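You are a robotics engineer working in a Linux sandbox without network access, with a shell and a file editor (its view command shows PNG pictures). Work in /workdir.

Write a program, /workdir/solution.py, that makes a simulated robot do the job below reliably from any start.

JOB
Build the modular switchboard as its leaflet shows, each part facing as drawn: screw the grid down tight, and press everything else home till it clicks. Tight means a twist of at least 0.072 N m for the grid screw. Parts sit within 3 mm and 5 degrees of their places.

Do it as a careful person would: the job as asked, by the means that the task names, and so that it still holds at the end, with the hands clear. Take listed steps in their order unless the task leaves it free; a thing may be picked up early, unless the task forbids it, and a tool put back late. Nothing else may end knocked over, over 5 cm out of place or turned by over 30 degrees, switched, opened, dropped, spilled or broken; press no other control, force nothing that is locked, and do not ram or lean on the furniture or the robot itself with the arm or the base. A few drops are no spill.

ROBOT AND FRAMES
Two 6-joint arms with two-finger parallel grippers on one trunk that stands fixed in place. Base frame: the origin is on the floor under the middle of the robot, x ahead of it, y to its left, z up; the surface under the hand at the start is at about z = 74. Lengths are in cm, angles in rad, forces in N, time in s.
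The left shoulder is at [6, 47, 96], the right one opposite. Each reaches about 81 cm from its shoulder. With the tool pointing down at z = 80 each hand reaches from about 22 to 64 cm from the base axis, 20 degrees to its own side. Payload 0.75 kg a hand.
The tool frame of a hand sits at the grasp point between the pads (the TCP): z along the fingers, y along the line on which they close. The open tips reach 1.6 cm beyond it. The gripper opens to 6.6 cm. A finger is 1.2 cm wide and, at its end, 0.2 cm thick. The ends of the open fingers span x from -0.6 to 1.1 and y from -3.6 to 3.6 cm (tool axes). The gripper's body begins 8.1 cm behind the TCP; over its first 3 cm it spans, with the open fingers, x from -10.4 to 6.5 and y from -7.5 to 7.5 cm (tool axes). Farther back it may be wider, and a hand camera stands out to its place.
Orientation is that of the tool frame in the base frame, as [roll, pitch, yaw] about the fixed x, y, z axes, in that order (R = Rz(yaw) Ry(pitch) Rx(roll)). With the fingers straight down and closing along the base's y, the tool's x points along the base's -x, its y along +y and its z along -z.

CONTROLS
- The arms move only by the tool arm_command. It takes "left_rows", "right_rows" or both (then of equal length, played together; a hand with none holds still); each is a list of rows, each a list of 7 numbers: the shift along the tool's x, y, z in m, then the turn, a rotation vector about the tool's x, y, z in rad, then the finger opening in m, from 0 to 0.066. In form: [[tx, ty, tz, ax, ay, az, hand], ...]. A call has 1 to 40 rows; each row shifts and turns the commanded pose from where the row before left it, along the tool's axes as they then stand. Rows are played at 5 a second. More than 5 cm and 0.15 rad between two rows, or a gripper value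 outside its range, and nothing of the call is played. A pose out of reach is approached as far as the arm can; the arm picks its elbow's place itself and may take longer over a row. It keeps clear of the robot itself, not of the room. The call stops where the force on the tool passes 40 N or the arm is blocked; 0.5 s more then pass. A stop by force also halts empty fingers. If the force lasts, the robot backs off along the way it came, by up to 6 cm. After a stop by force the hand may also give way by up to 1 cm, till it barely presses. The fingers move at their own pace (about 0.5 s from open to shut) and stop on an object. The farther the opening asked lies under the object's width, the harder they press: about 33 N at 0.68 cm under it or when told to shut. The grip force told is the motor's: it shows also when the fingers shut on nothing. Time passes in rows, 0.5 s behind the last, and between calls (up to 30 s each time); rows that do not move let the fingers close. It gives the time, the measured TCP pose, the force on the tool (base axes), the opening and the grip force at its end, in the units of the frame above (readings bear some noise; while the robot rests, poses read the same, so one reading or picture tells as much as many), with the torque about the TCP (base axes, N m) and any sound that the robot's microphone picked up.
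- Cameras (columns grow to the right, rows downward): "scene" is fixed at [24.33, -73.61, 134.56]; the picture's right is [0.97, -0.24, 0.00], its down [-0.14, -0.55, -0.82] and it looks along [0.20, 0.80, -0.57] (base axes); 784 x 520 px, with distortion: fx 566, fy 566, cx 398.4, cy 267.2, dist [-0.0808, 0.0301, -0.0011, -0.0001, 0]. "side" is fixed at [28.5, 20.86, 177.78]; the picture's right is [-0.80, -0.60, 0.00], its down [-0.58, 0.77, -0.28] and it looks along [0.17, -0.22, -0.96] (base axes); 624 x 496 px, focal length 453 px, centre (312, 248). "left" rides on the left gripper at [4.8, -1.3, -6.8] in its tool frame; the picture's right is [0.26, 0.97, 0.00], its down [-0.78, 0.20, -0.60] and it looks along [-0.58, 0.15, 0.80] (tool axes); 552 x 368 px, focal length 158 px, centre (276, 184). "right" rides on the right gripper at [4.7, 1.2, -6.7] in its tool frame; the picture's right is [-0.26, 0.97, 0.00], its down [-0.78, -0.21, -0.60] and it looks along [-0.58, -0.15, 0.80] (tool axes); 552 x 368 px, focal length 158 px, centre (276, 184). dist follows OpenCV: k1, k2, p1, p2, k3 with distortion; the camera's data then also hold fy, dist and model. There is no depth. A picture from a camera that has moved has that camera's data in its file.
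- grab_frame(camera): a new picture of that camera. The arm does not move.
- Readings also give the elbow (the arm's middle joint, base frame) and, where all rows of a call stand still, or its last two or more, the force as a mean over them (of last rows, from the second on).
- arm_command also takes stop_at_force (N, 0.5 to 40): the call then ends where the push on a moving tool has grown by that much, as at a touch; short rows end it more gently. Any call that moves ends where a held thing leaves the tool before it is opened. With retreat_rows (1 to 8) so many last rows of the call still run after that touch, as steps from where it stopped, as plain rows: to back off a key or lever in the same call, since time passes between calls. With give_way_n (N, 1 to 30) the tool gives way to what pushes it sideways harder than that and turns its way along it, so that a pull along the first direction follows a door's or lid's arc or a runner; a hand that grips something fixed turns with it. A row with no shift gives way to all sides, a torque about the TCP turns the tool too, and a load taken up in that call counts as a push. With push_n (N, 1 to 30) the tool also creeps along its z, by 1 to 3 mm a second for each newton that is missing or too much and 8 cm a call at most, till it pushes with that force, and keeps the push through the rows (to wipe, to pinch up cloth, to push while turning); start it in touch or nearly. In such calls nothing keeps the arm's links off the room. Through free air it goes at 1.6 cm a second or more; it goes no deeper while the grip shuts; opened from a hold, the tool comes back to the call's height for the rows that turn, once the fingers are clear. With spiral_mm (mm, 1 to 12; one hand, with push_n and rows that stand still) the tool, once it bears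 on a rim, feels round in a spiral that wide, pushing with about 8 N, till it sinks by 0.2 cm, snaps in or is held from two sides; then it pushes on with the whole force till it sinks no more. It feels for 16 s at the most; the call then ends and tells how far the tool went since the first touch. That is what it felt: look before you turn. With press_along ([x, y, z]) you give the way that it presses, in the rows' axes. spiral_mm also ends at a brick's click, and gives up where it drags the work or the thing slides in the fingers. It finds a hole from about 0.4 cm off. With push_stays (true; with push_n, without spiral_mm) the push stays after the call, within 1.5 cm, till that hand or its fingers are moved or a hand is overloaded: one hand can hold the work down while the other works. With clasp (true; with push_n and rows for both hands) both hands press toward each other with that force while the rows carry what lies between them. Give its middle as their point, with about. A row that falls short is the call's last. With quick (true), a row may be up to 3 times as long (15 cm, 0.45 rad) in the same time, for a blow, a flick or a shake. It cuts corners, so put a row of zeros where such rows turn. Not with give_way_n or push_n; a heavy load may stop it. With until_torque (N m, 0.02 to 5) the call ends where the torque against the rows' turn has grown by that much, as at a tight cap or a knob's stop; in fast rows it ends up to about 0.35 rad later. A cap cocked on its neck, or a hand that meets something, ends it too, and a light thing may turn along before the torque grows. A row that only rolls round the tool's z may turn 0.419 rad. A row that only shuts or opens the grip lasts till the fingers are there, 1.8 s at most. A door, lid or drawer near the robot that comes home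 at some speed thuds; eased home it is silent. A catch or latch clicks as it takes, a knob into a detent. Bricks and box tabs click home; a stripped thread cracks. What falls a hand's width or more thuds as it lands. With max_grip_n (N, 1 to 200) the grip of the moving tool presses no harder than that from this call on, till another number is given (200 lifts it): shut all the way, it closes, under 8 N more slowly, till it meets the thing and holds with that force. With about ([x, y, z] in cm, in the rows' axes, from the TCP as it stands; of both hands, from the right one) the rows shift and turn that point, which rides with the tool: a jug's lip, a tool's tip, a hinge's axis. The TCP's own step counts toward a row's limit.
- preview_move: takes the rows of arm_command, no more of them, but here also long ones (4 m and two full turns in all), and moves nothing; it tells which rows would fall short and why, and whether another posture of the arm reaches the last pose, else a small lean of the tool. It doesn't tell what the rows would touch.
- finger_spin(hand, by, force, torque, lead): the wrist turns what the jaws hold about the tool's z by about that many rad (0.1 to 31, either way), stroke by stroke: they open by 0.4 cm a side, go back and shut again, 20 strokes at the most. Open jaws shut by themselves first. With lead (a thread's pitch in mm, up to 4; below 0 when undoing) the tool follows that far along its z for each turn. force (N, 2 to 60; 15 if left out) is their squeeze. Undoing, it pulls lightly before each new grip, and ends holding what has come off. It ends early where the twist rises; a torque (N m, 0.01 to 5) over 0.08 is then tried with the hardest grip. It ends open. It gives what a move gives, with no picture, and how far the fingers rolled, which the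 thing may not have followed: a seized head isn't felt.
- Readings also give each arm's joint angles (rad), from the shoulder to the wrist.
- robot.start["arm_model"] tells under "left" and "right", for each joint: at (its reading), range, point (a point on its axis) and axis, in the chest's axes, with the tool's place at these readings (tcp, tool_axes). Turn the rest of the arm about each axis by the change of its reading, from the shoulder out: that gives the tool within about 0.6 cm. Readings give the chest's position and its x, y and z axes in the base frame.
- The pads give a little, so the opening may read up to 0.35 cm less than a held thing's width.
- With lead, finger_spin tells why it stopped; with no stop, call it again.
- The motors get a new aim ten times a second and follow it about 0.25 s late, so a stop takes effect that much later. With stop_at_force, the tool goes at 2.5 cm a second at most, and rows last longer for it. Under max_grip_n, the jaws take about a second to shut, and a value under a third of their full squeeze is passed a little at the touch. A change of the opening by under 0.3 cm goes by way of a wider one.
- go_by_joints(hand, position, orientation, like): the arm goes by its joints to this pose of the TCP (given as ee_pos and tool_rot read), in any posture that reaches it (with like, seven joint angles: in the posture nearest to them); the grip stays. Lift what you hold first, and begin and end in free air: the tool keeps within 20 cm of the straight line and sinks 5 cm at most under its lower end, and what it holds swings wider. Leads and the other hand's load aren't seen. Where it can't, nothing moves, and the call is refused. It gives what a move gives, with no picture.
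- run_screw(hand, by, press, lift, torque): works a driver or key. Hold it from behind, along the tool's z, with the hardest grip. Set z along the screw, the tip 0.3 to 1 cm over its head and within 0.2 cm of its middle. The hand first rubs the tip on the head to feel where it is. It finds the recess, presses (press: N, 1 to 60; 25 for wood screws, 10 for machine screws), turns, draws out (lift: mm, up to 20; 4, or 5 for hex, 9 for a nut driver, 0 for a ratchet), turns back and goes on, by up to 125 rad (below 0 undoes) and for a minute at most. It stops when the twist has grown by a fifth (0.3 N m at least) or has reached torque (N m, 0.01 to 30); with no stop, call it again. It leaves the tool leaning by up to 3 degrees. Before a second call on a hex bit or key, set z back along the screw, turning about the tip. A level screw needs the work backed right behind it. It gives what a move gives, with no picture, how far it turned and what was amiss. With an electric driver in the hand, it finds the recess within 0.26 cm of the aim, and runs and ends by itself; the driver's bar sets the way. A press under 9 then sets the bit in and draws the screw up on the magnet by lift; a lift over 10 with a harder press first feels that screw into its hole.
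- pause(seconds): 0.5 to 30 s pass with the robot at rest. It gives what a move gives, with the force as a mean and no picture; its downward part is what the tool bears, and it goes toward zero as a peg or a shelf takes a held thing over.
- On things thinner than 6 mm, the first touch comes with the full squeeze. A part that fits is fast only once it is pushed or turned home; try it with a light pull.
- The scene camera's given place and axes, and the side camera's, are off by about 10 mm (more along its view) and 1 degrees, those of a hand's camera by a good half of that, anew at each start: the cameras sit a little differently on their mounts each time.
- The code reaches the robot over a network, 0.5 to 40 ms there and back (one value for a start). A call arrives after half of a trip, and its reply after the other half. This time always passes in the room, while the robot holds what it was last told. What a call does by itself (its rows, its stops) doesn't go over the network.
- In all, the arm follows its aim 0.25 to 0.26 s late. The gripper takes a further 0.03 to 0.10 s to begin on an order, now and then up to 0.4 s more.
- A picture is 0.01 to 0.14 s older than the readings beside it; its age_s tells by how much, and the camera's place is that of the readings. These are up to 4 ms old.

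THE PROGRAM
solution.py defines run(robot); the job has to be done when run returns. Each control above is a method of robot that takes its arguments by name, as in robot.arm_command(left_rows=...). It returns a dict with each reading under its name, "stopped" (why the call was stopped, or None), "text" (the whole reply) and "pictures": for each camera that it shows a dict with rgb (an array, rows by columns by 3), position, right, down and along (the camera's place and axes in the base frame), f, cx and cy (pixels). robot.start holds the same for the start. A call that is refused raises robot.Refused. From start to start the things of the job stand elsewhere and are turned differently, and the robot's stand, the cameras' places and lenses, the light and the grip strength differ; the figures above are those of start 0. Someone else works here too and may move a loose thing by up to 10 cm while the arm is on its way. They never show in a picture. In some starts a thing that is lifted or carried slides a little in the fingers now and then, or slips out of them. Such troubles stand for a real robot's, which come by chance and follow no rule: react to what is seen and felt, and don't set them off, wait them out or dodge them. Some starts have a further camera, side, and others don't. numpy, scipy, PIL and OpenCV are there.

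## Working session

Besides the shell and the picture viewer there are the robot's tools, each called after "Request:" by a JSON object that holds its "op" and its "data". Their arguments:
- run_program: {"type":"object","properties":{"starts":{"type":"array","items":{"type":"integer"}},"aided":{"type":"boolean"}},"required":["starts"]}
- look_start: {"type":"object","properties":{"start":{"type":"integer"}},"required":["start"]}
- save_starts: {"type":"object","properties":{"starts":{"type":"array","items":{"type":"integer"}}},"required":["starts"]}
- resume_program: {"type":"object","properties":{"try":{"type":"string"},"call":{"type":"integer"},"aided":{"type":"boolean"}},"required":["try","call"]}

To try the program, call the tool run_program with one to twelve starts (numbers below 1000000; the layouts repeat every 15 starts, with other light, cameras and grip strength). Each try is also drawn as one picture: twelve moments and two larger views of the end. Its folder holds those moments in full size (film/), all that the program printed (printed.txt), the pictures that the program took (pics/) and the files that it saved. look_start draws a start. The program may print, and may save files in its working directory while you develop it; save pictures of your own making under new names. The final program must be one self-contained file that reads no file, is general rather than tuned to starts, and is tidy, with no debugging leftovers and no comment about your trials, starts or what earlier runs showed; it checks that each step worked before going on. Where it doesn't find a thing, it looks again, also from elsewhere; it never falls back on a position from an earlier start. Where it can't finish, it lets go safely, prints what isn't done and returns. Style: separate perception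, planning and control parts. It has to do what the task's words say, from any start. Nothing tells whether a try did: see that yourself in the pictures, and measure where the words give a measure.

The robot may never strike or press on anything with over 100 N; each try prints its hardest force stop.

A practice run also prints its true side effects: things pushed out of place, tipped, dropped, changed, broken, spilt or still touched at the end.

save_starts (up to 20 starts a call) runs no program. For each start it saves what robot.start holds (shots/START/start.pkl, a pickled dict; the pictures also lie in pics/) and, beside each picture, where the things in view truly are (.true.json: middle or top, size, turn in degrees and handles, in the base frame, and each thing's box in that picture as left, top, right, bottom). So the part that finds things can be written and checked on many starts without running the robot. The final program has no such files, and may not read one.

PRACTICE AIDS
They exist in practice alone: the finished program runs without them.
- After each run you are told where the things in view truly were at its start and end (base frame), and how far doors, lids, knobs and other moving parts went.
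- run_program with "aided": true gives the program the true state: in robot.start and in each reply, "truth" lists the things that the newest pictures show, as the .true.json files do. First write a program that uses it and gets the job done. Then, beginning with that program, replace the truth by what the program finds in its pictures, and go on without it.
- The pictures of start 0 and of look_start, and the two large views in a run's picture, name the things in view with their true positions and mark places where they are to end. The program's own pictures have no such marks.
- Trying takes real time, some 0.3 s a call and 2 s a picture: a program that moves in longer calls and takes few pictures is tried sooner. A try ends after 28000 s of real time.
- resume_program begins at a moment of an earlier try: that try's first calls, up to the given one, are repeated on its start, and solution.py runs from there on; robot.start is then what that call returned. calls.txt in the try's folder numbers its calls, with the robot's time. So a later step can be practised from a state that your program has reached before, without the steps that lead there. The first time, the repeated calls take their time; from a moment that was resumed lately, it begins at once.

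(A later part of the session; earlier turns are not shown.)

```bash
cd /workdir && ls && wc -l src/*.py dev/*.py && cat src/a_geometry.py
```

```text
dev
pics
runs
shots
solution.py
src
start0
v
   151 src/a_geometry.py
   230 src/b_models.py
   259 src/c_perception.py
   148 src/d_planning.py
   126 src/e_control.py
    67 src/f_job.py
    90 dev/S.py
    17 dev/ba1.py
    70 dev/ba2.py
    80 dev/base.py
    13 dev/build.py
     9 dev/calls.py
    91 dev/edge.py
    19 dev/exp_servo.py
    24 dev/fing.py
    30 dev/fing2.py
    32 dev/harness.py
    10 dev/k1.py
    18 dev/k2.py
     7 dev/mk5.py
    19 dev/mont.py
     9 dev/plot.py
    21 dev/t1.py
    18 dev/t10.py
    10 dev/t11.py
    12 dev/t12.py
    19 dev/t2.py
    18 dev/t3.py
    14 dev/t4.py
     8 dev/t5.py
    27 dev/t6.py
    16 dev/t7.py
     9 dev/t8.py
     3 dev/t9.py
    48 dev/util.py
    11 dev/x1.py
    18 dev/x2.py
     9 dev/x3.py
    15 dev/x4.py
    13 dev/x5.py
    25 dev/x6.py
    16 dev/x_common.py
   101 dev/x_old.py
  1950 total
"""Builds the modular switchboard of the leaflet with two arms and their hand cameras.

Lengths are in cm, angles in rad, poses are 4 x 4 matrices. The work frame has its origin under the
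middle of the wall box, on the mat, with x away from the robot, y to its left and z up.

The file has five parts: geometry, models, perception, planning and control.
"""
import itertools
from dataclasses import dataclass, field, replace

import cv2
import numpy as np
from scipy.spatial.transform import Rotation

# ======================================================================================
# Geometry
# ======================================================================================

DEG = np.pi / 180
X, Y, Z = np.eye(3)


def shift(x=0.0, y=0.0, z=0.0):
    pose = np.eye(4)
    pose[:3, 3] = x, y, z
    return pose


def turn(rotation_vector):
    pose = np.eye(4)
    pose[:3, :3] = cv2.Rodrigues(np.asarray(rotation_vector, float))[0]
    return pose


def inverse(pose):
    result = np.eye(4)
    result[:3, :3] = pose[:3, :3].T
    result[:3, 3] = -pose[:3, :3].T @ pose[:3, 3]
    return result


def apply(pose, points):
    return np.asarray(points, float) @ pose[:3, :3].T + pose[:3, 3]


def nudged(pose, step):
    """The pose shifted by step[:3] and turned about its own origin by step[3:], in outer axes."""
    result = turn(step[3:]) @ pose
    result[:3, 3] = pose[:3, 3] + step[:3]
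    return result


def difference(pose, reference):
    """The step that nudges the reference into the pose."""
    rotation = Rotation.from_matrix(pose[:3, :3] @ reference[:3, :3].T)
    return np.r_[pose[:3, 3] - reference[:3, 3], rotation.as_rotvec()]


def lever(offset):
    """Turns a small step of a body at one point into its step at a point that lies offset from it."""
    result = np.eye(6)
    result[:3, 3:] = np.cross(offset, np.eye(3))
    return result


def spread(*deviations):
    return np.diag(np.square(deviations))


def length(vectors):
    return np.linalg.norm(vectors, axis=-1)


def unit(vectors):
    return vectors / np.maximum(length(vectors), 1e-9)[..., None]


def yaw_of(pose):
    return np.arctan2(pose[1, 0], pose[0, 0])


def tilt_of(pose):
    return np.arccos(np.clip(pose[2, 2], -1, 1))


def lattice(*axes):
    return np.stack(np.meshgrid(*axes, indexing="ij"), -1).reshape(-1, len(axes)).astype(float)


FINGERS_DOWN = turn(np.pi * Y)


class Linkage:
    """Kinematics of one arm as its motors read it: waist, shoulder, elbow and three wrist joints."""

    def __init__(self, start, side):
        model = start["arm_model"][side]
        points = np.array(model["point"])
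        self.sense = np.sign(model["axis"][0][2])
        self.shoulder = points[1] + start["chest position"]
        upper = points[3] - points[1]
        self.upper = length(upper)
        self.crank = np.arctan2(length(upper[:2]), upper[2]) - model["at"][1]
        self.fore = length(points[5] - points[3])
        self.hand = length(model["tcp"] - points[5])
        self.low, self.high = np.delete(model["range"], 2, axis=0).T
        self.span = self.upper + self.fore

    def motion(self, q):
        """The tool's pose, and its step for a unit turn of each joint."""
        s = self.sense
        chain = ((s * Z, q[0], 0), (Y, q[1] + self.crank, self.upper), (Y, q[2] - self.crank, self.fore),
                 (s * Z, q[3], 0), (Y, q[4], 0), (s * Z, q[5], self.hand))
        pose, axes, points = shift(*self.shoulder), [], []
        for axis, angle, link in chain:
            axes.append(pose[:3, :3] @ axis)
            points.append(pose[:3, 3])
            pose = pose @ turn(angle * axis) @ shift(z=link)
        return pose, np.hstack([np.cross(axes, pose[:3, 3] - points), axes]).T

    def pose(self, q):
        return self.motion(q)[0]

    def wrist(self, poses):
        """The wrist's middle as seen from the shoulder."""
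        return poses[..., :3, 3] - poses[..., :3, 2] * self.hand - self.shoulder

    def joints(self, poses):
        """Joint angles for one pose or an array of poses, elbow up."""
        wrist = self.wrist(poses)
        heading = np.arctan2(wrist[..., 1], wrist[..., 0])
        cosine = (length(wrist) ** 2 - self.upper ** 2 - self.fore ** 2) / (2 * self.upper * self.fore)
        bend = np.arccos(np.clip(cosine, -1, 1))
        lean = (np.arctan2(length(wrist[..., :2]), wrist[..., 2])
                - np.arctan2(self.fore * np.sin(bend), self.upper + self.fore * np.cos(bend)))
        slope = lean + bend
        along = np.stack([np.cos(heading) * np.sin(slope), np.sin(heading) * np.sin(slope), np.cos(slope)], -1)
        across = np.stack([-np.sin(heading), np.cos(heading), 0 * heading], -1)
        m = np.stack([np.cross(across, along), across, along], -2) @ poses[..., :3, :3]
        s = self.sense
        return np.stack([s * heading, lean - self.crank, bend + self.crank,
                         s * np.arctan2(m[..., 1, 2], m[..., 0, 2]), np.arccos(np.clip(m[..., 2, 2], -1, 1)),
                         s * np.arctan2(m[..., 2, 1], -m[..., 2, 0])], -1)

    def weight_levers(self, q):
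        """How strongly the arm's weight turns each joint, in rough units."""
        upper, fore, roll, pitch = q[..., 1] + self.crank, q[..., 1] + q[..., 2], q[..., 3], q[..., 4]
        hand = np.sin(fore) * np.cos(pitch) + np.cos(fore) * np.sin(pitch) * np.cos(roll)
        elbow = np.sin(fore) + 0.2 * hand
        return np.stack([0 * fore, 1.3 * np.sin(upper) + elbow, elbow, -np.sin(fore) * np.sin(pitch) * np.sin(roll),
                         np.cos(fore) * np.sin(pitch) + np.sin(fore) * np.cos(pitch) * np.cos(roll), 0 * fore], -1)
```

```bash
cd /workdir && cat src/b_models.py src/c_perception.py
```

```text
# ======================================================================================
# Models: the shapes of the kit, the bench and the hand, and what the leaflet asks for
# ======================================================================================


class Shape:
    """A rigid body: the edges that show in a picture, and the blocks and upright drums that fill it."""

    def __init__(self, edges=(), solids=()):
        self.edges = np.array(edges, float).reshape(-1, 2, 3)
        self.solids = np.array(solids, float).reshape(-1, 7)
        self.centres, self.halves, self.round = self.solids[:, :3], self.solids[:, 3:6], self.solids[:, 6] > 0
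        self.radius = length(abs(self.centres) + self.halves).max(initial=0)
        self.low = (self.centres - self.halves).min(0, initial=np.inf)
        self.high = (self.centres + self.halves).max(0, initial=-np.inf)

    def distance(self, points):
        """From each point to the body; below zero inside it."""
        offsets = points[..., None, :] - self.centres
        gaps = abs(offsets) - self.halves
        gaps[..., self.round, 0] = length(offsets[..., self.round, :2]) - self.halves[self.round, 0]
        gaps[..., self.round, 1] = -np.inf
        return (length(np.maximum(gaps, 0)) + np.minimum(gaps.max(-1), 0)).min(-1, initial=np.inf)

    def hides(self, eye, points, margin=-0.03):
        """Whether the body, grown by the margin, stands between the eye and each point."""
        start, halves = eye - self.centres, np.maximum(self.halves + margin, 0.005)
        rays = (points - eye)[:, None] + 1e-9
        enter = (-np.sign(rays) * halves - start) / rays
        leave = (np.sign(rays) * halves - start) / rays
        if self.round.any():
            flat, origin = rays[..., :2], start[self.round, :2]
            nearest = -(flat * origin).sum(-1) / (flat ** 2).sum(-1)
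            inside = halves[self.round, 0] ** 2 - ((origin + nearest[..., None] * flat) ** 2).sum(-1)
            chord = np.sign(inside) * np.sqrt(abs(inside)) / length(flat)
            enter[:, self.round, 0], leave[:, self.round, 0] = nearest - chord, nearest + chord
        enter, leave = enter.max(-1), leave.min(-1)
        return ((enter < leave) & (enter < 0.999) & (leave > 0)).any(-1)

    def surface(self):
        """Points on the block that bounds the body."""
        return lattice(*(np.linspace(a, b, int((b - a) / 2) + 2) for a, b in zip(self.low, self.high)))

    def outline(self, eye):
        """The edges, with the sides of the drums as they are seen from the eye."""
        centres, halves = self.centres[self.round], self.halves[self.round]
        towards = (eye - centres) * [1, 1, 0]
        sine = np.minimum(halves[:, :1] / np.maximum(length(towards), 1e-6)[:, None], 1)
        lines = [self.edges]
        for side in (-1, 1):
            normal = unit(towards) * sine + side * np.cross(Z, unit(towards)) * np.sqrt(1 - sine ** 2)
            middle = centres + halves[:, :1] * normal
            lines.append(np.stack([middle - halves * Z, middle + halves * Z], 1))
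        return np.concatenate(lines)


def loop(corners):
    return list(zip(corners, np.roll(corners, -1, axis=0)))


def rectangle(half_x, half_y, z, x=0.0, y=0.0):
    return loop([(x + i * half_x, y + j * half_y, z) for i, j in ((-1, -1), (1, -1), (1, 1), (-1, 1))])


def circle(radius, z, x=0.0, y=0.0):
    angles = np.linspace(0, 2 * np.pi, 12 if radius < 0.8 else 24, endpoint=False)
    radius /= np.cos(angles[1] / 2)
    return loop([(x + radius * np.cos(a), y + radius * np.sin(a), z) for a in angles])


def frame(half_x, half_y, foot, top):
    """All twelve edges of a block."""
    posts = [((x, y, foot), (x, y, top)) for x in (-half_x, half_x) for y in (-half_y, half_y)]
    return rectangle(half_x, half_y, foot) + rectangle(half_x, half_y, top) + posts


def block(half_x, half_y, foot, top, x=0.0, y=0.0):
    return [(x, y, (foot + top) / 2, half_x, half_y, (top - foot) / 2, 0)]


def drum(radius, foot, top, x=0.0, y=0.0):
    return [(x, y, (foot + top) / 2, radius, radius, (top - foot) / 2, 1)]


def span(xs, ys, zs):
    return block(np.ptp(xs) / 2, np.ptp(ys) / 2, *zs, np.mean(xs), np.mean(ys))


def both(make):
    return make(-1) + make(1)


@dataclass(eq=False)
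class Thing:
    shape: Shape
    pose: np.ndarray = field(default_factory=shift)

    def distance(self, points):
        return self.shape.distance(apply(inverse(self.pose), points))

    def hides(self, eye, points, margin=-0.03):
        back = inverse(self.pose)
        return self.shape.hides(apply(back, eye), apply(back, points), margin)


MAT_HEIGHT = 75.2
MAT_X, MAT_Y = (-12.0, 20.18), (-40.56, 39.55)
TABLE_Z, TABLE_FRONT = -1.2, -15.18
BOX_X, BOX_Y, BOX_TOP = 8.0, 11.25, 5.0
INNER_X, INNER_Y, FLOOR = 7.13, 10.38, 0.66
LEDGE_Y, LEDGE_TOP = 7.64, 4.1
BAR_X, PEG_Y, SCREW_Y, ROW_X, PITCH = 3.0, 2.8, 9.0, 3.35, 2.25

BOX = Shape(
    rectangle(BOX_X, BOX_Y, BOX_TOP) + rectangle(INNER_X, INNER_Y, BOX_TOP)
    + rectangle(INNER_X, LEDGE_Y, LEDGE_TOP)[::2] + both(lambda s: rectangle(0.6, 2.0, FLOOR, s * BAR_X)),
    block(BOX_X, BOX_Y, 0, FLOOR)
    + both(lambda s: span((s * INNER_X, s * BOX_X), (-BOX_Y, BOX_Y), (0, BOX_TOP))
           + span((-BOX_X, BOX_X), (s * INNER_Y, s * BOX_Y), (0, BOX_TOP))
           + span((-INNER_X, INNER_X), (s * LEDGE_Y, s * INNER_Y), (0, LEDGE_TOP))))

BENCH = Shape(
    [((MAT_X[0], MAT_Y[0], 0), (MAT_X[0], MAT_Y[1], 0)), ((MAT_X[1], MAT_Y[0], 0), (MAT_X[1], -10, 0)),
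     ((TABLE_FRONT, -60, TABLE_Z), (TABLE_FRONT, 40, TABLE_Z))] + [((MAT_X[0], y, 0), (17, y, 0)) for y in MAT_Y],
    span(MAT_X, MAT_Y, (TABLE_Z, 0)) + span((TABLE_FRONT, 28), (-90, 43), (-5, TABLE_Z)))

ROOM = Shape(solids=span((MAT_X[1], 22), (-90, 43), (0, 2)) + span((21, 28), (-90, 43), (0, 4.5))
             + span((27, 35), (-120, 90), (0, 90)) + span((-12, 20), (-62, -42.6), (TABLE_Z, 1.3))
             + span((-12, 20), (-100, -62), (0, 8)) + span((20, 28), (-100, -55), (0, 36))
             + sum((span((20.9 + 0.6 * step, 28), (-21, 21), (4, 9 + 5 * step)) for step in range(6)), []))
STAND = Shape(solids=span((-30, 18.5), (-62, 62), (60, 83.5)))

WIDEST = 6.6
FINGERTIP = np.array([0.34, 0.0, 1.63])
PAD = FINGERTIP - 0.5 * Z
FINGER_SECTIONS = np.array([  # z, x from, x to, y from and y to beyond the half opening; tool axes
    [1.63, -0.14, 0.82, 0.0, 0.18], [-2.0, -1.44, 1.55, 0.36, 1.77], [-2.8, -1.72, 1.72, 0.44, 2.5],
    [-3.5, -2.0, 1.9, 0.5, 3.0], [-4.5, -2.33, 2.06, 0.6, 3.1], [-6.0, -2.4, 2.1, 0.7, 3.0],
    [-8.1, -2.4, 2.1, 0.7, 3.0]])


def finger_corners(opening):
    """Corners by finger and cross-section, in tool axes."""
    return np.array([[[(x, side * (opening / 2 + y), z) for x in (x0, x1) for y in (y0, y1)]
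                      for z, x0, x1, y0, y1 in FINGER_SECTIONS] for side in (-1, 1)])


def finger_edges(opening, eye):
    """The straight edges that outline the fingers for a camera at the eye, in tool axes."""
    edges = []
    for side, corners in zip((-1, 1), finger_corners(opening)):
        edges.append((corners[0, 3], corners[1, 3]))
        if opening / 2 - side * eye[1] > 0.9:
            edges += [(corners[0, 0], corners[4, 0]), (corners[0, 0], corners[0, 2])]
    return edges


def hand_points(opening, mount):
    """Points on the hand's surface in tool axes, and the room that each should have to spare."""
    heights = np.array([1.63, 1.2, 0.7, 0.1, -0.6, -1.3, -2.0, -2.8, -3.5, -4.5, -6.0])
    sections = np.array([np.interp(-heights, -FINGER_SECTIONS[:, 0], column) for column in FINGER_SECTIONS.T]).T
    points = [lattice(np.linspace(x0, x1, 3), side * (opening / 2 + np.array([y0, y1])), [z])
              for z, x0, x1, y0, y1 in sections for side in (-1, 1)]
    points += [lattice([-2.7, 0, 3], np.linspace(-1, 1, 7) * max(5.3, opening / 2 + 4.2), [-8.1, -11]),
               lattice([-3.5, 3.5], [-3.5, 3.5], [-15, -19, -23]),
               lattice([-10.4, -8, -6], [-2.3, 0, 2.3], [-9.5, -13.5]),
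               mount[:3, 3] + lattice([-0.6, 0.6, 1.8], [-1.2, 0, 1.2], [0.5, -2])]
    points = np.concatenate(points)
    return points, np.interp(-points[:, 2], [-1, 3, 8], [0, 0.2, 0.7])


@dataclass(eq=False)
class Kind:
    """A kind of part. Its frame lies in the middle of its foot and is the work frame's way round when built in."""
    name: str
    shape: Shape
    grips: list  # the point between the pads, the heading of the line on which they close, the width there
    symmetry: int = 1


CAP_FOOT, CAP_TOP = 2.3, 3.5


def module(name, slots, symmetry=1):
    cap, body = slots * PITCH / 2 - 0.015, slots * PITCH / 2 - 0.215
    shape = Shape(frame(1.92, body, 0, CAP_FOOT) + frame(2.25, cap, CAP_FOOT, CAP_TOP),
                  block(1.92, body, 0, CAP_FOOT) + block(2.25, cap, CAP_FOOT, CAP_TOP))
    return Kind(name, shape, [((0, 0, 3.0), 0, 4.5), ((0, 0, 3.0), 90 * DEG, 2 * cap)], symmetry)


def bar(name):
    shape = Shape(frame(0.9, 3.5, 0, 1) + frame(0.39, 2.07, 1, 1.35) + both(lambda s: circle(0.27, 1, 0, s * PEG_Y)),
                  block(0.9, 3.5, 0, 1) + block(0.39, 2.07, 1, 1.35))
    return Kind(name, shape, [((0, 0, 0.8), 0, 1.8)], 2)


def all_round(height, width):
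    return [((0, 0, height), heading * DEG, width) for heading in range(0, 180, 30)]


AMBER, ROCKER, FAN = module("amber indicator", 1, 2), module("rocker switch", 1), module("fan regulator", 2)
RED, SOCKET, BLANK, BELL = module("red power", 1), module("socket", 2), module("blank", 1, 2), module("bell push", 1)
BLUE_BAR, GREEN_BAR = bar("blue neutral bar"), bar("green earth bar")
SCREW = Kind("screw", Shape(circle(0.43, 1.8) + circle(0.23, 1.8) + circle(0.18, 0), drum(0.43, 1.4, 1.8) + drum(0.18, 0, 1.4)),
             all_round(1.65, 0.9), 12)
KNOB = Kind("knob", Shape(circle(1.35, 0) + circle(1.35, 1.45), drum(1.35, 0, 1.45)), all_round(0.95, 2.7), 12)
ROWS = {ROW_X: [AMBER, ROCKER, ROCKER, ROCKER, FAN], -ROW_X: [RED, SOCKET, BLANK, ROCKER, BELL]}


def slots():
    for x, kinds in ROWS.items():
        y = 3 * PITCH
        for kind in kinds:
            half = round(2 * kind.shape.high[1] / PITCH) * PITCH / 2
            yield kind, x, y - half, half - 0.135
            y -= 2 * half


GRID = Kind("grid", Shape(
    rectangle(7.01, 10.28, 0.5) + both(lambda s: circle(0.24, 0.5, 0, s * SCREW_Y))
    + sum((rectangle(2.0, half, 0.5, x, y) for _, x, y, half in slots()), []),
    block(1.35, 10.26, 0, 0.5) + both(lambda s: span((s * 5.35, s * 7), (-10.26, 10.26), (0, 0.5))
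                                      + span((-7, 7), (s * 6.615, s * 10.26), (0, 0.5)))
    + sum((block(2.1, 0.135, 0, 0.5, x, y + half + 0.135) for _, x, y, half in slots() if y < 5), [])),
    [((0, PITCH / 2, 0.1), 0, 2.7), ((0, -PITCH / 2, 0.1), 0, 2.7)])
COVER = Kind("cover", Shape(
    frame(8.2, 11.6, 0, 0.7) + both(lambda s: rectangle(2.31, 6.81, 0.7, s * ROW_X)),
    block(1.04, 11.6, 0, 0.7) + both(lambda s: span((s * 5.66, s * 8.2), (-11.6, 11.6), (0, 0.7))
                                     + span((-8.2, 8.2), (s * 6.81, s * 11.6), (0, 0.7)))),
    [((0, 0, 0.8), 0, 2.08)], 2)
# ======================================================================================
# Perception
# ======================================================================================


class Picture:
    """One picture of a hand camera, with the arm's state and the camera's pose in the work frame."""

    def __init__(self, shot, joints, opening, mount, camera):
        self.rgb = cv2.GaussianBlur(np.asarray(shot["rgb"], np.float32), (0, 0), 0.7)
        self.focal = shot["f"]
        self.middle = np.array([shot["cx"], shot["cy"]]) - 0.5
        self.size = np.array(self.rgb.shape[1::-1])
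        self.joints, self.opening, self.mount, self.camera = joints, opening, mount, camera
        fingers = np.zeros(self.rgb.shape[:2], np.uint8)
        for corners in self.project(apply(self.tool, finger_corners(opening))):
            for piece in np.concatenate([corners[:-1], corners[1:]], 1):
                cv2.fillConvexPoly(fingers, cv2.convexHull(np.round(piece).astype(np.int32)), 1)
        self.fingers = cv2.dilate(fingers, np.ones((9, 9), np.uint8)) > 0

    @property
    def eye(self):
        return self.camera[:3, 3]

    @property
    def tool(self):
        return self.camera @ inverse(self.mount)

    def project(self, points):
        local = (points - self.eye) @ self.camera[:3, :3]
        return local[..., :2] / np.maximum(local[..., 2:], 0.02) * self.focal + self.middle

    def shows(self, points):
        """Whether the points lie in the picture, and off the fingers or between them."""
        pixels, tool = self.project(points), self.tool
        inside = np.clip(pixels, 4, self.size - 5)
        between = (abs((points - tool[:3, 3]) @ tool[:3, :3]) < [4, self.opening / 2 + 0.25, 3]).all(-1)
        return (inside == pixels).all(-1) & (between | ~self.fingers[inside[..., 1].astype(int), inside[..., 0].astype(int)])

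    def colours(self, pixels):
        flat = pixels.reshape(-1, 2).astype(np.float32)
        padded = np.resize(flat, (len(flat) // 1024 + 1, 1024, 2))
        values = cv2.remap(self.rgb, padded, None, cv2.INTER_LINEAR, borderMode=cv2.BORDER_REPLICATE)
        return values.reshape(-1, 3)[:len(flat)].reshape(pixels.shape[:-1] + (3,))

    def blocked(self, points, things, margin=-0.03):
        hidden = np.zeros(len(points), bool)
        rays = unit(points - self.eye)
        for thing in things:
            near = ~hidden & (length(np.cross(rays, thing.pose[:3, 3] - self.eye)) < thing.shape.radius + 0.5)
            if near.any():
                hidden[near] = thing.hides(self.eye, points[near], margin)
        return hidden


@dataclass
class Fit:
    pose: np.ndarray
    information: np.ndarray
    sought: int
    found: int

    @property
    def share(self):
        return self.found / max(self.sought, 1)


def edge_points(picture, thing, others, spacing=6.0):
    """Points along the edges of the thing that the picture should show, and the edges' normals in it."""
    edges = apply(thing.pose, thing.shape.outline(apply(inverse(thing.pose), picture.eye)))
    along = edges[:, 1] - edges[:, 0]
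    sight = edges.mean(1) - picture.eye
    counts = np.minimum(length(np.cross(along, sight)) / length(sight) ** 2 * picture.focal / spacing + 0.85, 60)
    index = np.repeat(np.arange(len(edges)), counts.astype(int))
    fractions = (np.arange(len(index)) - np.searchsorted(index, index) + 0.8) / (counts.astype(int)[index] + 0.6)
    points = edges[index, 0] + fractions[:, None] * along[index]
    pixels = picture.project(points)
    tangents = unit(picture.project(points + 1e-3 * along[index]) - pixels)
    keep = picture.shows(points) & (length(points - picture.eye) < 55)
    keep[keep] = ~picture.blocked(points[keep], [thing, *others])
    return points[keep], tangents[keep, ::-1] * [-1, 1]


def nearest_edges(picture, pixels, normals, reach):
    """Where the colour changes most within reach of the pixels, along the normals, and by how much."""
    steps = np.arange(-reach - 1.5, reach + 1.6, 0.5)
    sideways = np.array([-2, -0.7, 0.7, 2])[:, None, None, None] * (normals[:, ::-1] * [-1, 1])[:, None]
    profile = picture.colours(pixels[:, None] + steps[:, None] * normals[:, None] + sideways).mean(0)
    change = length(profile[:, 2:] - profile[:, :-2])
    before, at, after, steps = change[:, :-2], change[:, 1:-1], change[:, 2:], steps[2:-2]
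    score = ((at >= before) & (at > after)) * np.sqrt(at) * np.exp(-0.5 * (steps / (0.6 * reach)) ** 2)
    best = np.arange(len(pixels)), score.argmax(1)
    bend = np.minimum(before[best] - 2 * at[best] + after[best], -1e-6)
    offsets = steps[best[1]] + np.clip(0.25 * (before[best] - after[best]) / bend, -0.5, 0.5)
    return pixels + offsets[:, None] * normals, at[best] * (score[best] > 0)


def fit_edges(sights, pose, covariance, reaches, others=()):
    """Moves a pose, within its covariance, till the edges of the things that ride on it match the pictures.

    Each sight is a picture with these things, placed relative to the pose; the others may hide them.
    """
    guess, stiffness = pose, np.linalg.inv(covariance)
    for reach in reaches:
        local, planes, depths, strengths = [], [], [], []
        for picture, things in sights:
            placed = [Thing(thing.shape, pose @ thing.pose) for thing in things]
            for thing in placed:
                points, normals = edge_points(picture, thing, [t for t in (*placed, *others) if t is not thing])
                pixels, strength = nearest_edges(picture, picture.project(points), normals, reach)
                view = inverse(picture.camera)[:3]
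                planes.append(np.c_[normals * picture.focal, ((picture.middle - pixels) * normals).sum(1)] @ view)
                depths.append(np.tile(view[2], (len(points), 1)))
                local.append(apply(inverse(pose), points))
                strengths.append(strength)
        local, planes, depths, strengths = map(np.concatenate, (local, planes, depths, strengths))
        for scale in np.maximum(reach * 0.5 ** np.arange(5), 0.2 * reach + 0.2):
            points = apply(pose, local)
            depth = np.maximum((points * depths[:, :3]).sum(1) + depths[:, 3], 0.1)
            misses = ((points * planes[:, :3]).sum(1) + planes[:, 3]) / depth
            slopes = np.c_[planes[:, :3], np.cross(points - pose[:3, 3], planes[:, :3])] / depth[:, None]
            weights = np.minimum(strengths / 8, 1) ** 2 / (1 + (misses / scale) ** 2) ** 2 / max(1, scale) ** 2
            information = slopes.T @ (slopes * weights[:, None])
            pull = slopes.T @ (weights * misses) + stiffness @ difference(pose, guess)
            pose = nudged(pose, -np.linalg.solve(information + stiffness, pull))
    return Fit(pose, information, len(misses), int(((abs(misses) < 1) & (strengths > 3)).sum()))


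class Calibration:
    """Where one arm's tool and camera truly are, learnt from pictures of its fingers and of the bench."""

    OFFSETS, SAG, ORIGIN, MOUNT = slice(0, 6), slice(6, 12), slice(12, 15), slice(15, 21)
    PRIOR = np.array([0.04, 0.02, 0.02, 0.05, 0.05, 0.05] + [0.01] * 6 + [30, 30, 0.5] + [0.7] * 3 + [0.012] * 3)
    SCATTER = spread(0.05, 0.05, 0.05, 0.003, 0.003, 0.003)

    def __init__(self, linkage, given_mount):
        self.linkage, self.given_mount = linkage, given_mount
        self.guess = np.zeros(len(self.PRIOR))
        self.guess[self.ORIGIN] = 45, 0, MAT_HEIGHT
        self.values, self.covariance = self.guess.copy(), spread(*self.PRIOR)
        self.stiffness = np.linalg.inv(self.covariance)
        self.views = []

    @property
    def mount(self):
        return nudged(self.given_mount, self.values[self.MOUNT])

    @property
    def base(self):
        """The robot's base frame in the work frame."""
        return shift(*-self.values[self.ORIGIN])

    def error(self, q):
        return self.values[self.OFFSETS] + self.values[self.SAG] * self.linkage.weight_levers(q)

    def tool(self, q):
        return self.base @ self.linkage.pose(q + self.error(q))

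    def joints(self, tools):
        """What the motors read when the tool is at these poses of the work frame."""
        true = self.linkage.joints(inverse(self.base) @ tools)
        return true - self.error(true - self.error(true))

    def camera(self, q):
        """The camera's pose, and its step for a unit change of each calibration value."""
        tool, motion = self.linkage.motion(q + self.error(q))
        camera = tool @ self.mount
        motion = lever(camera[:3, 3] - tool[:3, 3]) @ motion
        return self.base @ camera, np.hstack([motion, motion * self.linkage.weight_levers(q), -np.eye(6, 3),
                                              np.kron(np.eye(2), tool[:3, :3])])

    def learn_mount(self, mount, information):
        known = np.linalg.inv(np.linalg.inv(information + np.eye(6)) + spread(*[0.015] * 3, *[0.002] * 3))
        block_of = self.MOUNT, self.MOUNT
        self.stiffness[block_of] = np.diag(self.PRIOR[self.MOUNT] ** -2) + known
        self.values[self.MOUNT] = self.guess[self.MOUNT] = difference(mount, self.given_mount)
        self.covariance = np.linalg.inv(self.stiffness)

    def learn_view(self, q, camera, information):
        self.views.append((q, camera, np.linalg.inv(np.linalg.inv(information + 1e-3 * np.eye(6)) + self.SCATTER)))
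        if len(self.views) > 60:
            del self.views[20]
        for _ in range(4 if len(self.views) < 12 else 1):
            stiffness, pull = self.stiffness.copy(), self.stiffness @ (self.guess - self.values)
            for joints, seen, weight in self.views:
                expected, slopes = self.camera(joints)
                miss = difference(seen, expected)
                if len(self.views) > 8:
                    weight = weight / np.sqrt(1 + miss @ weight @ miss / 12)
                stiffness += slopes.T @ weight @ slopes
                pull += slopes.T @ weight @ miss
            self.covariance = np.linalg.inv(stiffness)
            self.values = self.values + self.covariance @ pull

    def doubt(self, q):
        """The covariance of the camera's pose."""
        slopes = self.camera(q)[1]
        return slopes @ self.covariance @ slopes.T + 2 * self.SCATTER


def locate(pictures, thing, covariance, reaches, others=()):
    """Fits the pose of one thing to the pictures."""
    return fit_edges([(picture, [Thing(thing.shape)]) for picture in pictures], thing.pose, covariance, reaches, others)


def locate_camera(sights, covariance, reaches, others=()):
    """Fits the pose of the camera, the same in all the sights, to things whose places are known."""
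    camera = sights[0][0].camera
    riding = [(picture, [Thing(t.shape, inverse(camera) @ t.pose) for t in things]) for picture, things in sights]
    fit = fit_edges(riding, camera, covariance, reaches, others)
    return replace(fit, pose=camera @ inverse(fit.pose) @ camera)


def find_mount(pictures):
    """The camera's pose in the tool frame, from pictures of the dark fingers before a light wall."""
    given = pictures[0].mount
    offsets = lattice(*[np.linspace(-1.8, 1.8, 25)] * 3)
    contrast, sights = 0, []
    for picture in pictures:
        picture.camera = given
        picture.fingers[:] = False
        fingers = Thing(Shape(finger_edges(picture.opening, picture.eye)))
        points, normals = edge_points(picture, fingers, [], 12)
        cores = np.c_[0.3 + 0 * points[:, 0], np.sign(points[:, 1]) * (picture.opening / 2 + 0.55), 0 * points[:, 0]]
        normals *= np.sign(((picture.project(points) - picture.project(cores)) * normals).sum(1))[:, None]
        pixels = picture.project(points - offsets[:, None])
        for distance in (-5, -2, 2, 5):
            light = np.minimum(picture.colours(pixels + distance * normals).mean(-1), 130)
            contrast = contrast + np.sign(distance) * light.sum(1)
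        sights.append((picture, [fingers]))
    for picture in pictures:
        picture.camera = shift(*offsets[np.argmax(contrast)]) @ given
    return locate_camera(sights, spread(*Calibration.PRIOR[Calibration.MOUNT]), (8, 4, 2))


def find_box(picture):
    """The camera's pose in the work frame, from a picture whose camera is roughly placed over the mat."""
    cell = 0.5
    axis = np.arange(-50, 50, cell)
    points = lattice(axis, axis, [BOX_TOP - 1]).reshape(len(axis), len(axis), 3)
    rgb = picture.colours(picture.project(points)) + 10
    wood = np.clip((rgb[..., 0] - rgb[..., 2]) / (rgb[..., 0] + rgb[..., 2]) - 0.1, -0.25, 0.25) * picture.shows(points)
    near = np.arange(-18, 18.1, cell)
    candidates = []
    for yaw in np.arange(-16, 17, 4) * DEG:
        gap = (abs(apply(turn(-yaw * Z), lattice(near, near, [0]))[:, :2]) - [BOX_X, BOX_Y]).max(1)
        pattern = ((gap < 0.3) * 1.0 - 1.3 * ((gap > 0.3) & (gap < 4))).reshape(len(near), len(near))
        match = cv2.filter2D(wood, -1, pattern, borderType=cv2.BORDER_CONSTANT)
        x, y, _ = points.reshape(-1, 3)[match.argmax()]
        candidates.append((match.max(), turn(-yaw * Z) @ shift(-x, -y) @ picture.camera))
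    fits = []
    for _, camera in sorted(candidates, key=lambda candidate: -candidate[0])[:4]:
        about_box = lever(camera[:3, 3] - BOX_TOP * Z)
        covariance = about_box @ spread(2, 2, 2, 0.07, 0.07, 0.07) @ about_box.T
        for scale in (0.95, 1.0, 1.05):
            picture.camera = shift(*camera[:3, 3] * (scale - 1)) @ camera
            picture.camera = locate_camera([(picture, [Thing(BOX)])], covariance, (8, 5, 3)).pose
            fits.append(locate_camera([(picture, [Thing(BOX), Thing(BENCH)])], covariance, (6, 3, 2)))
    return max(fits, key=lambda fit: fit.found)
```

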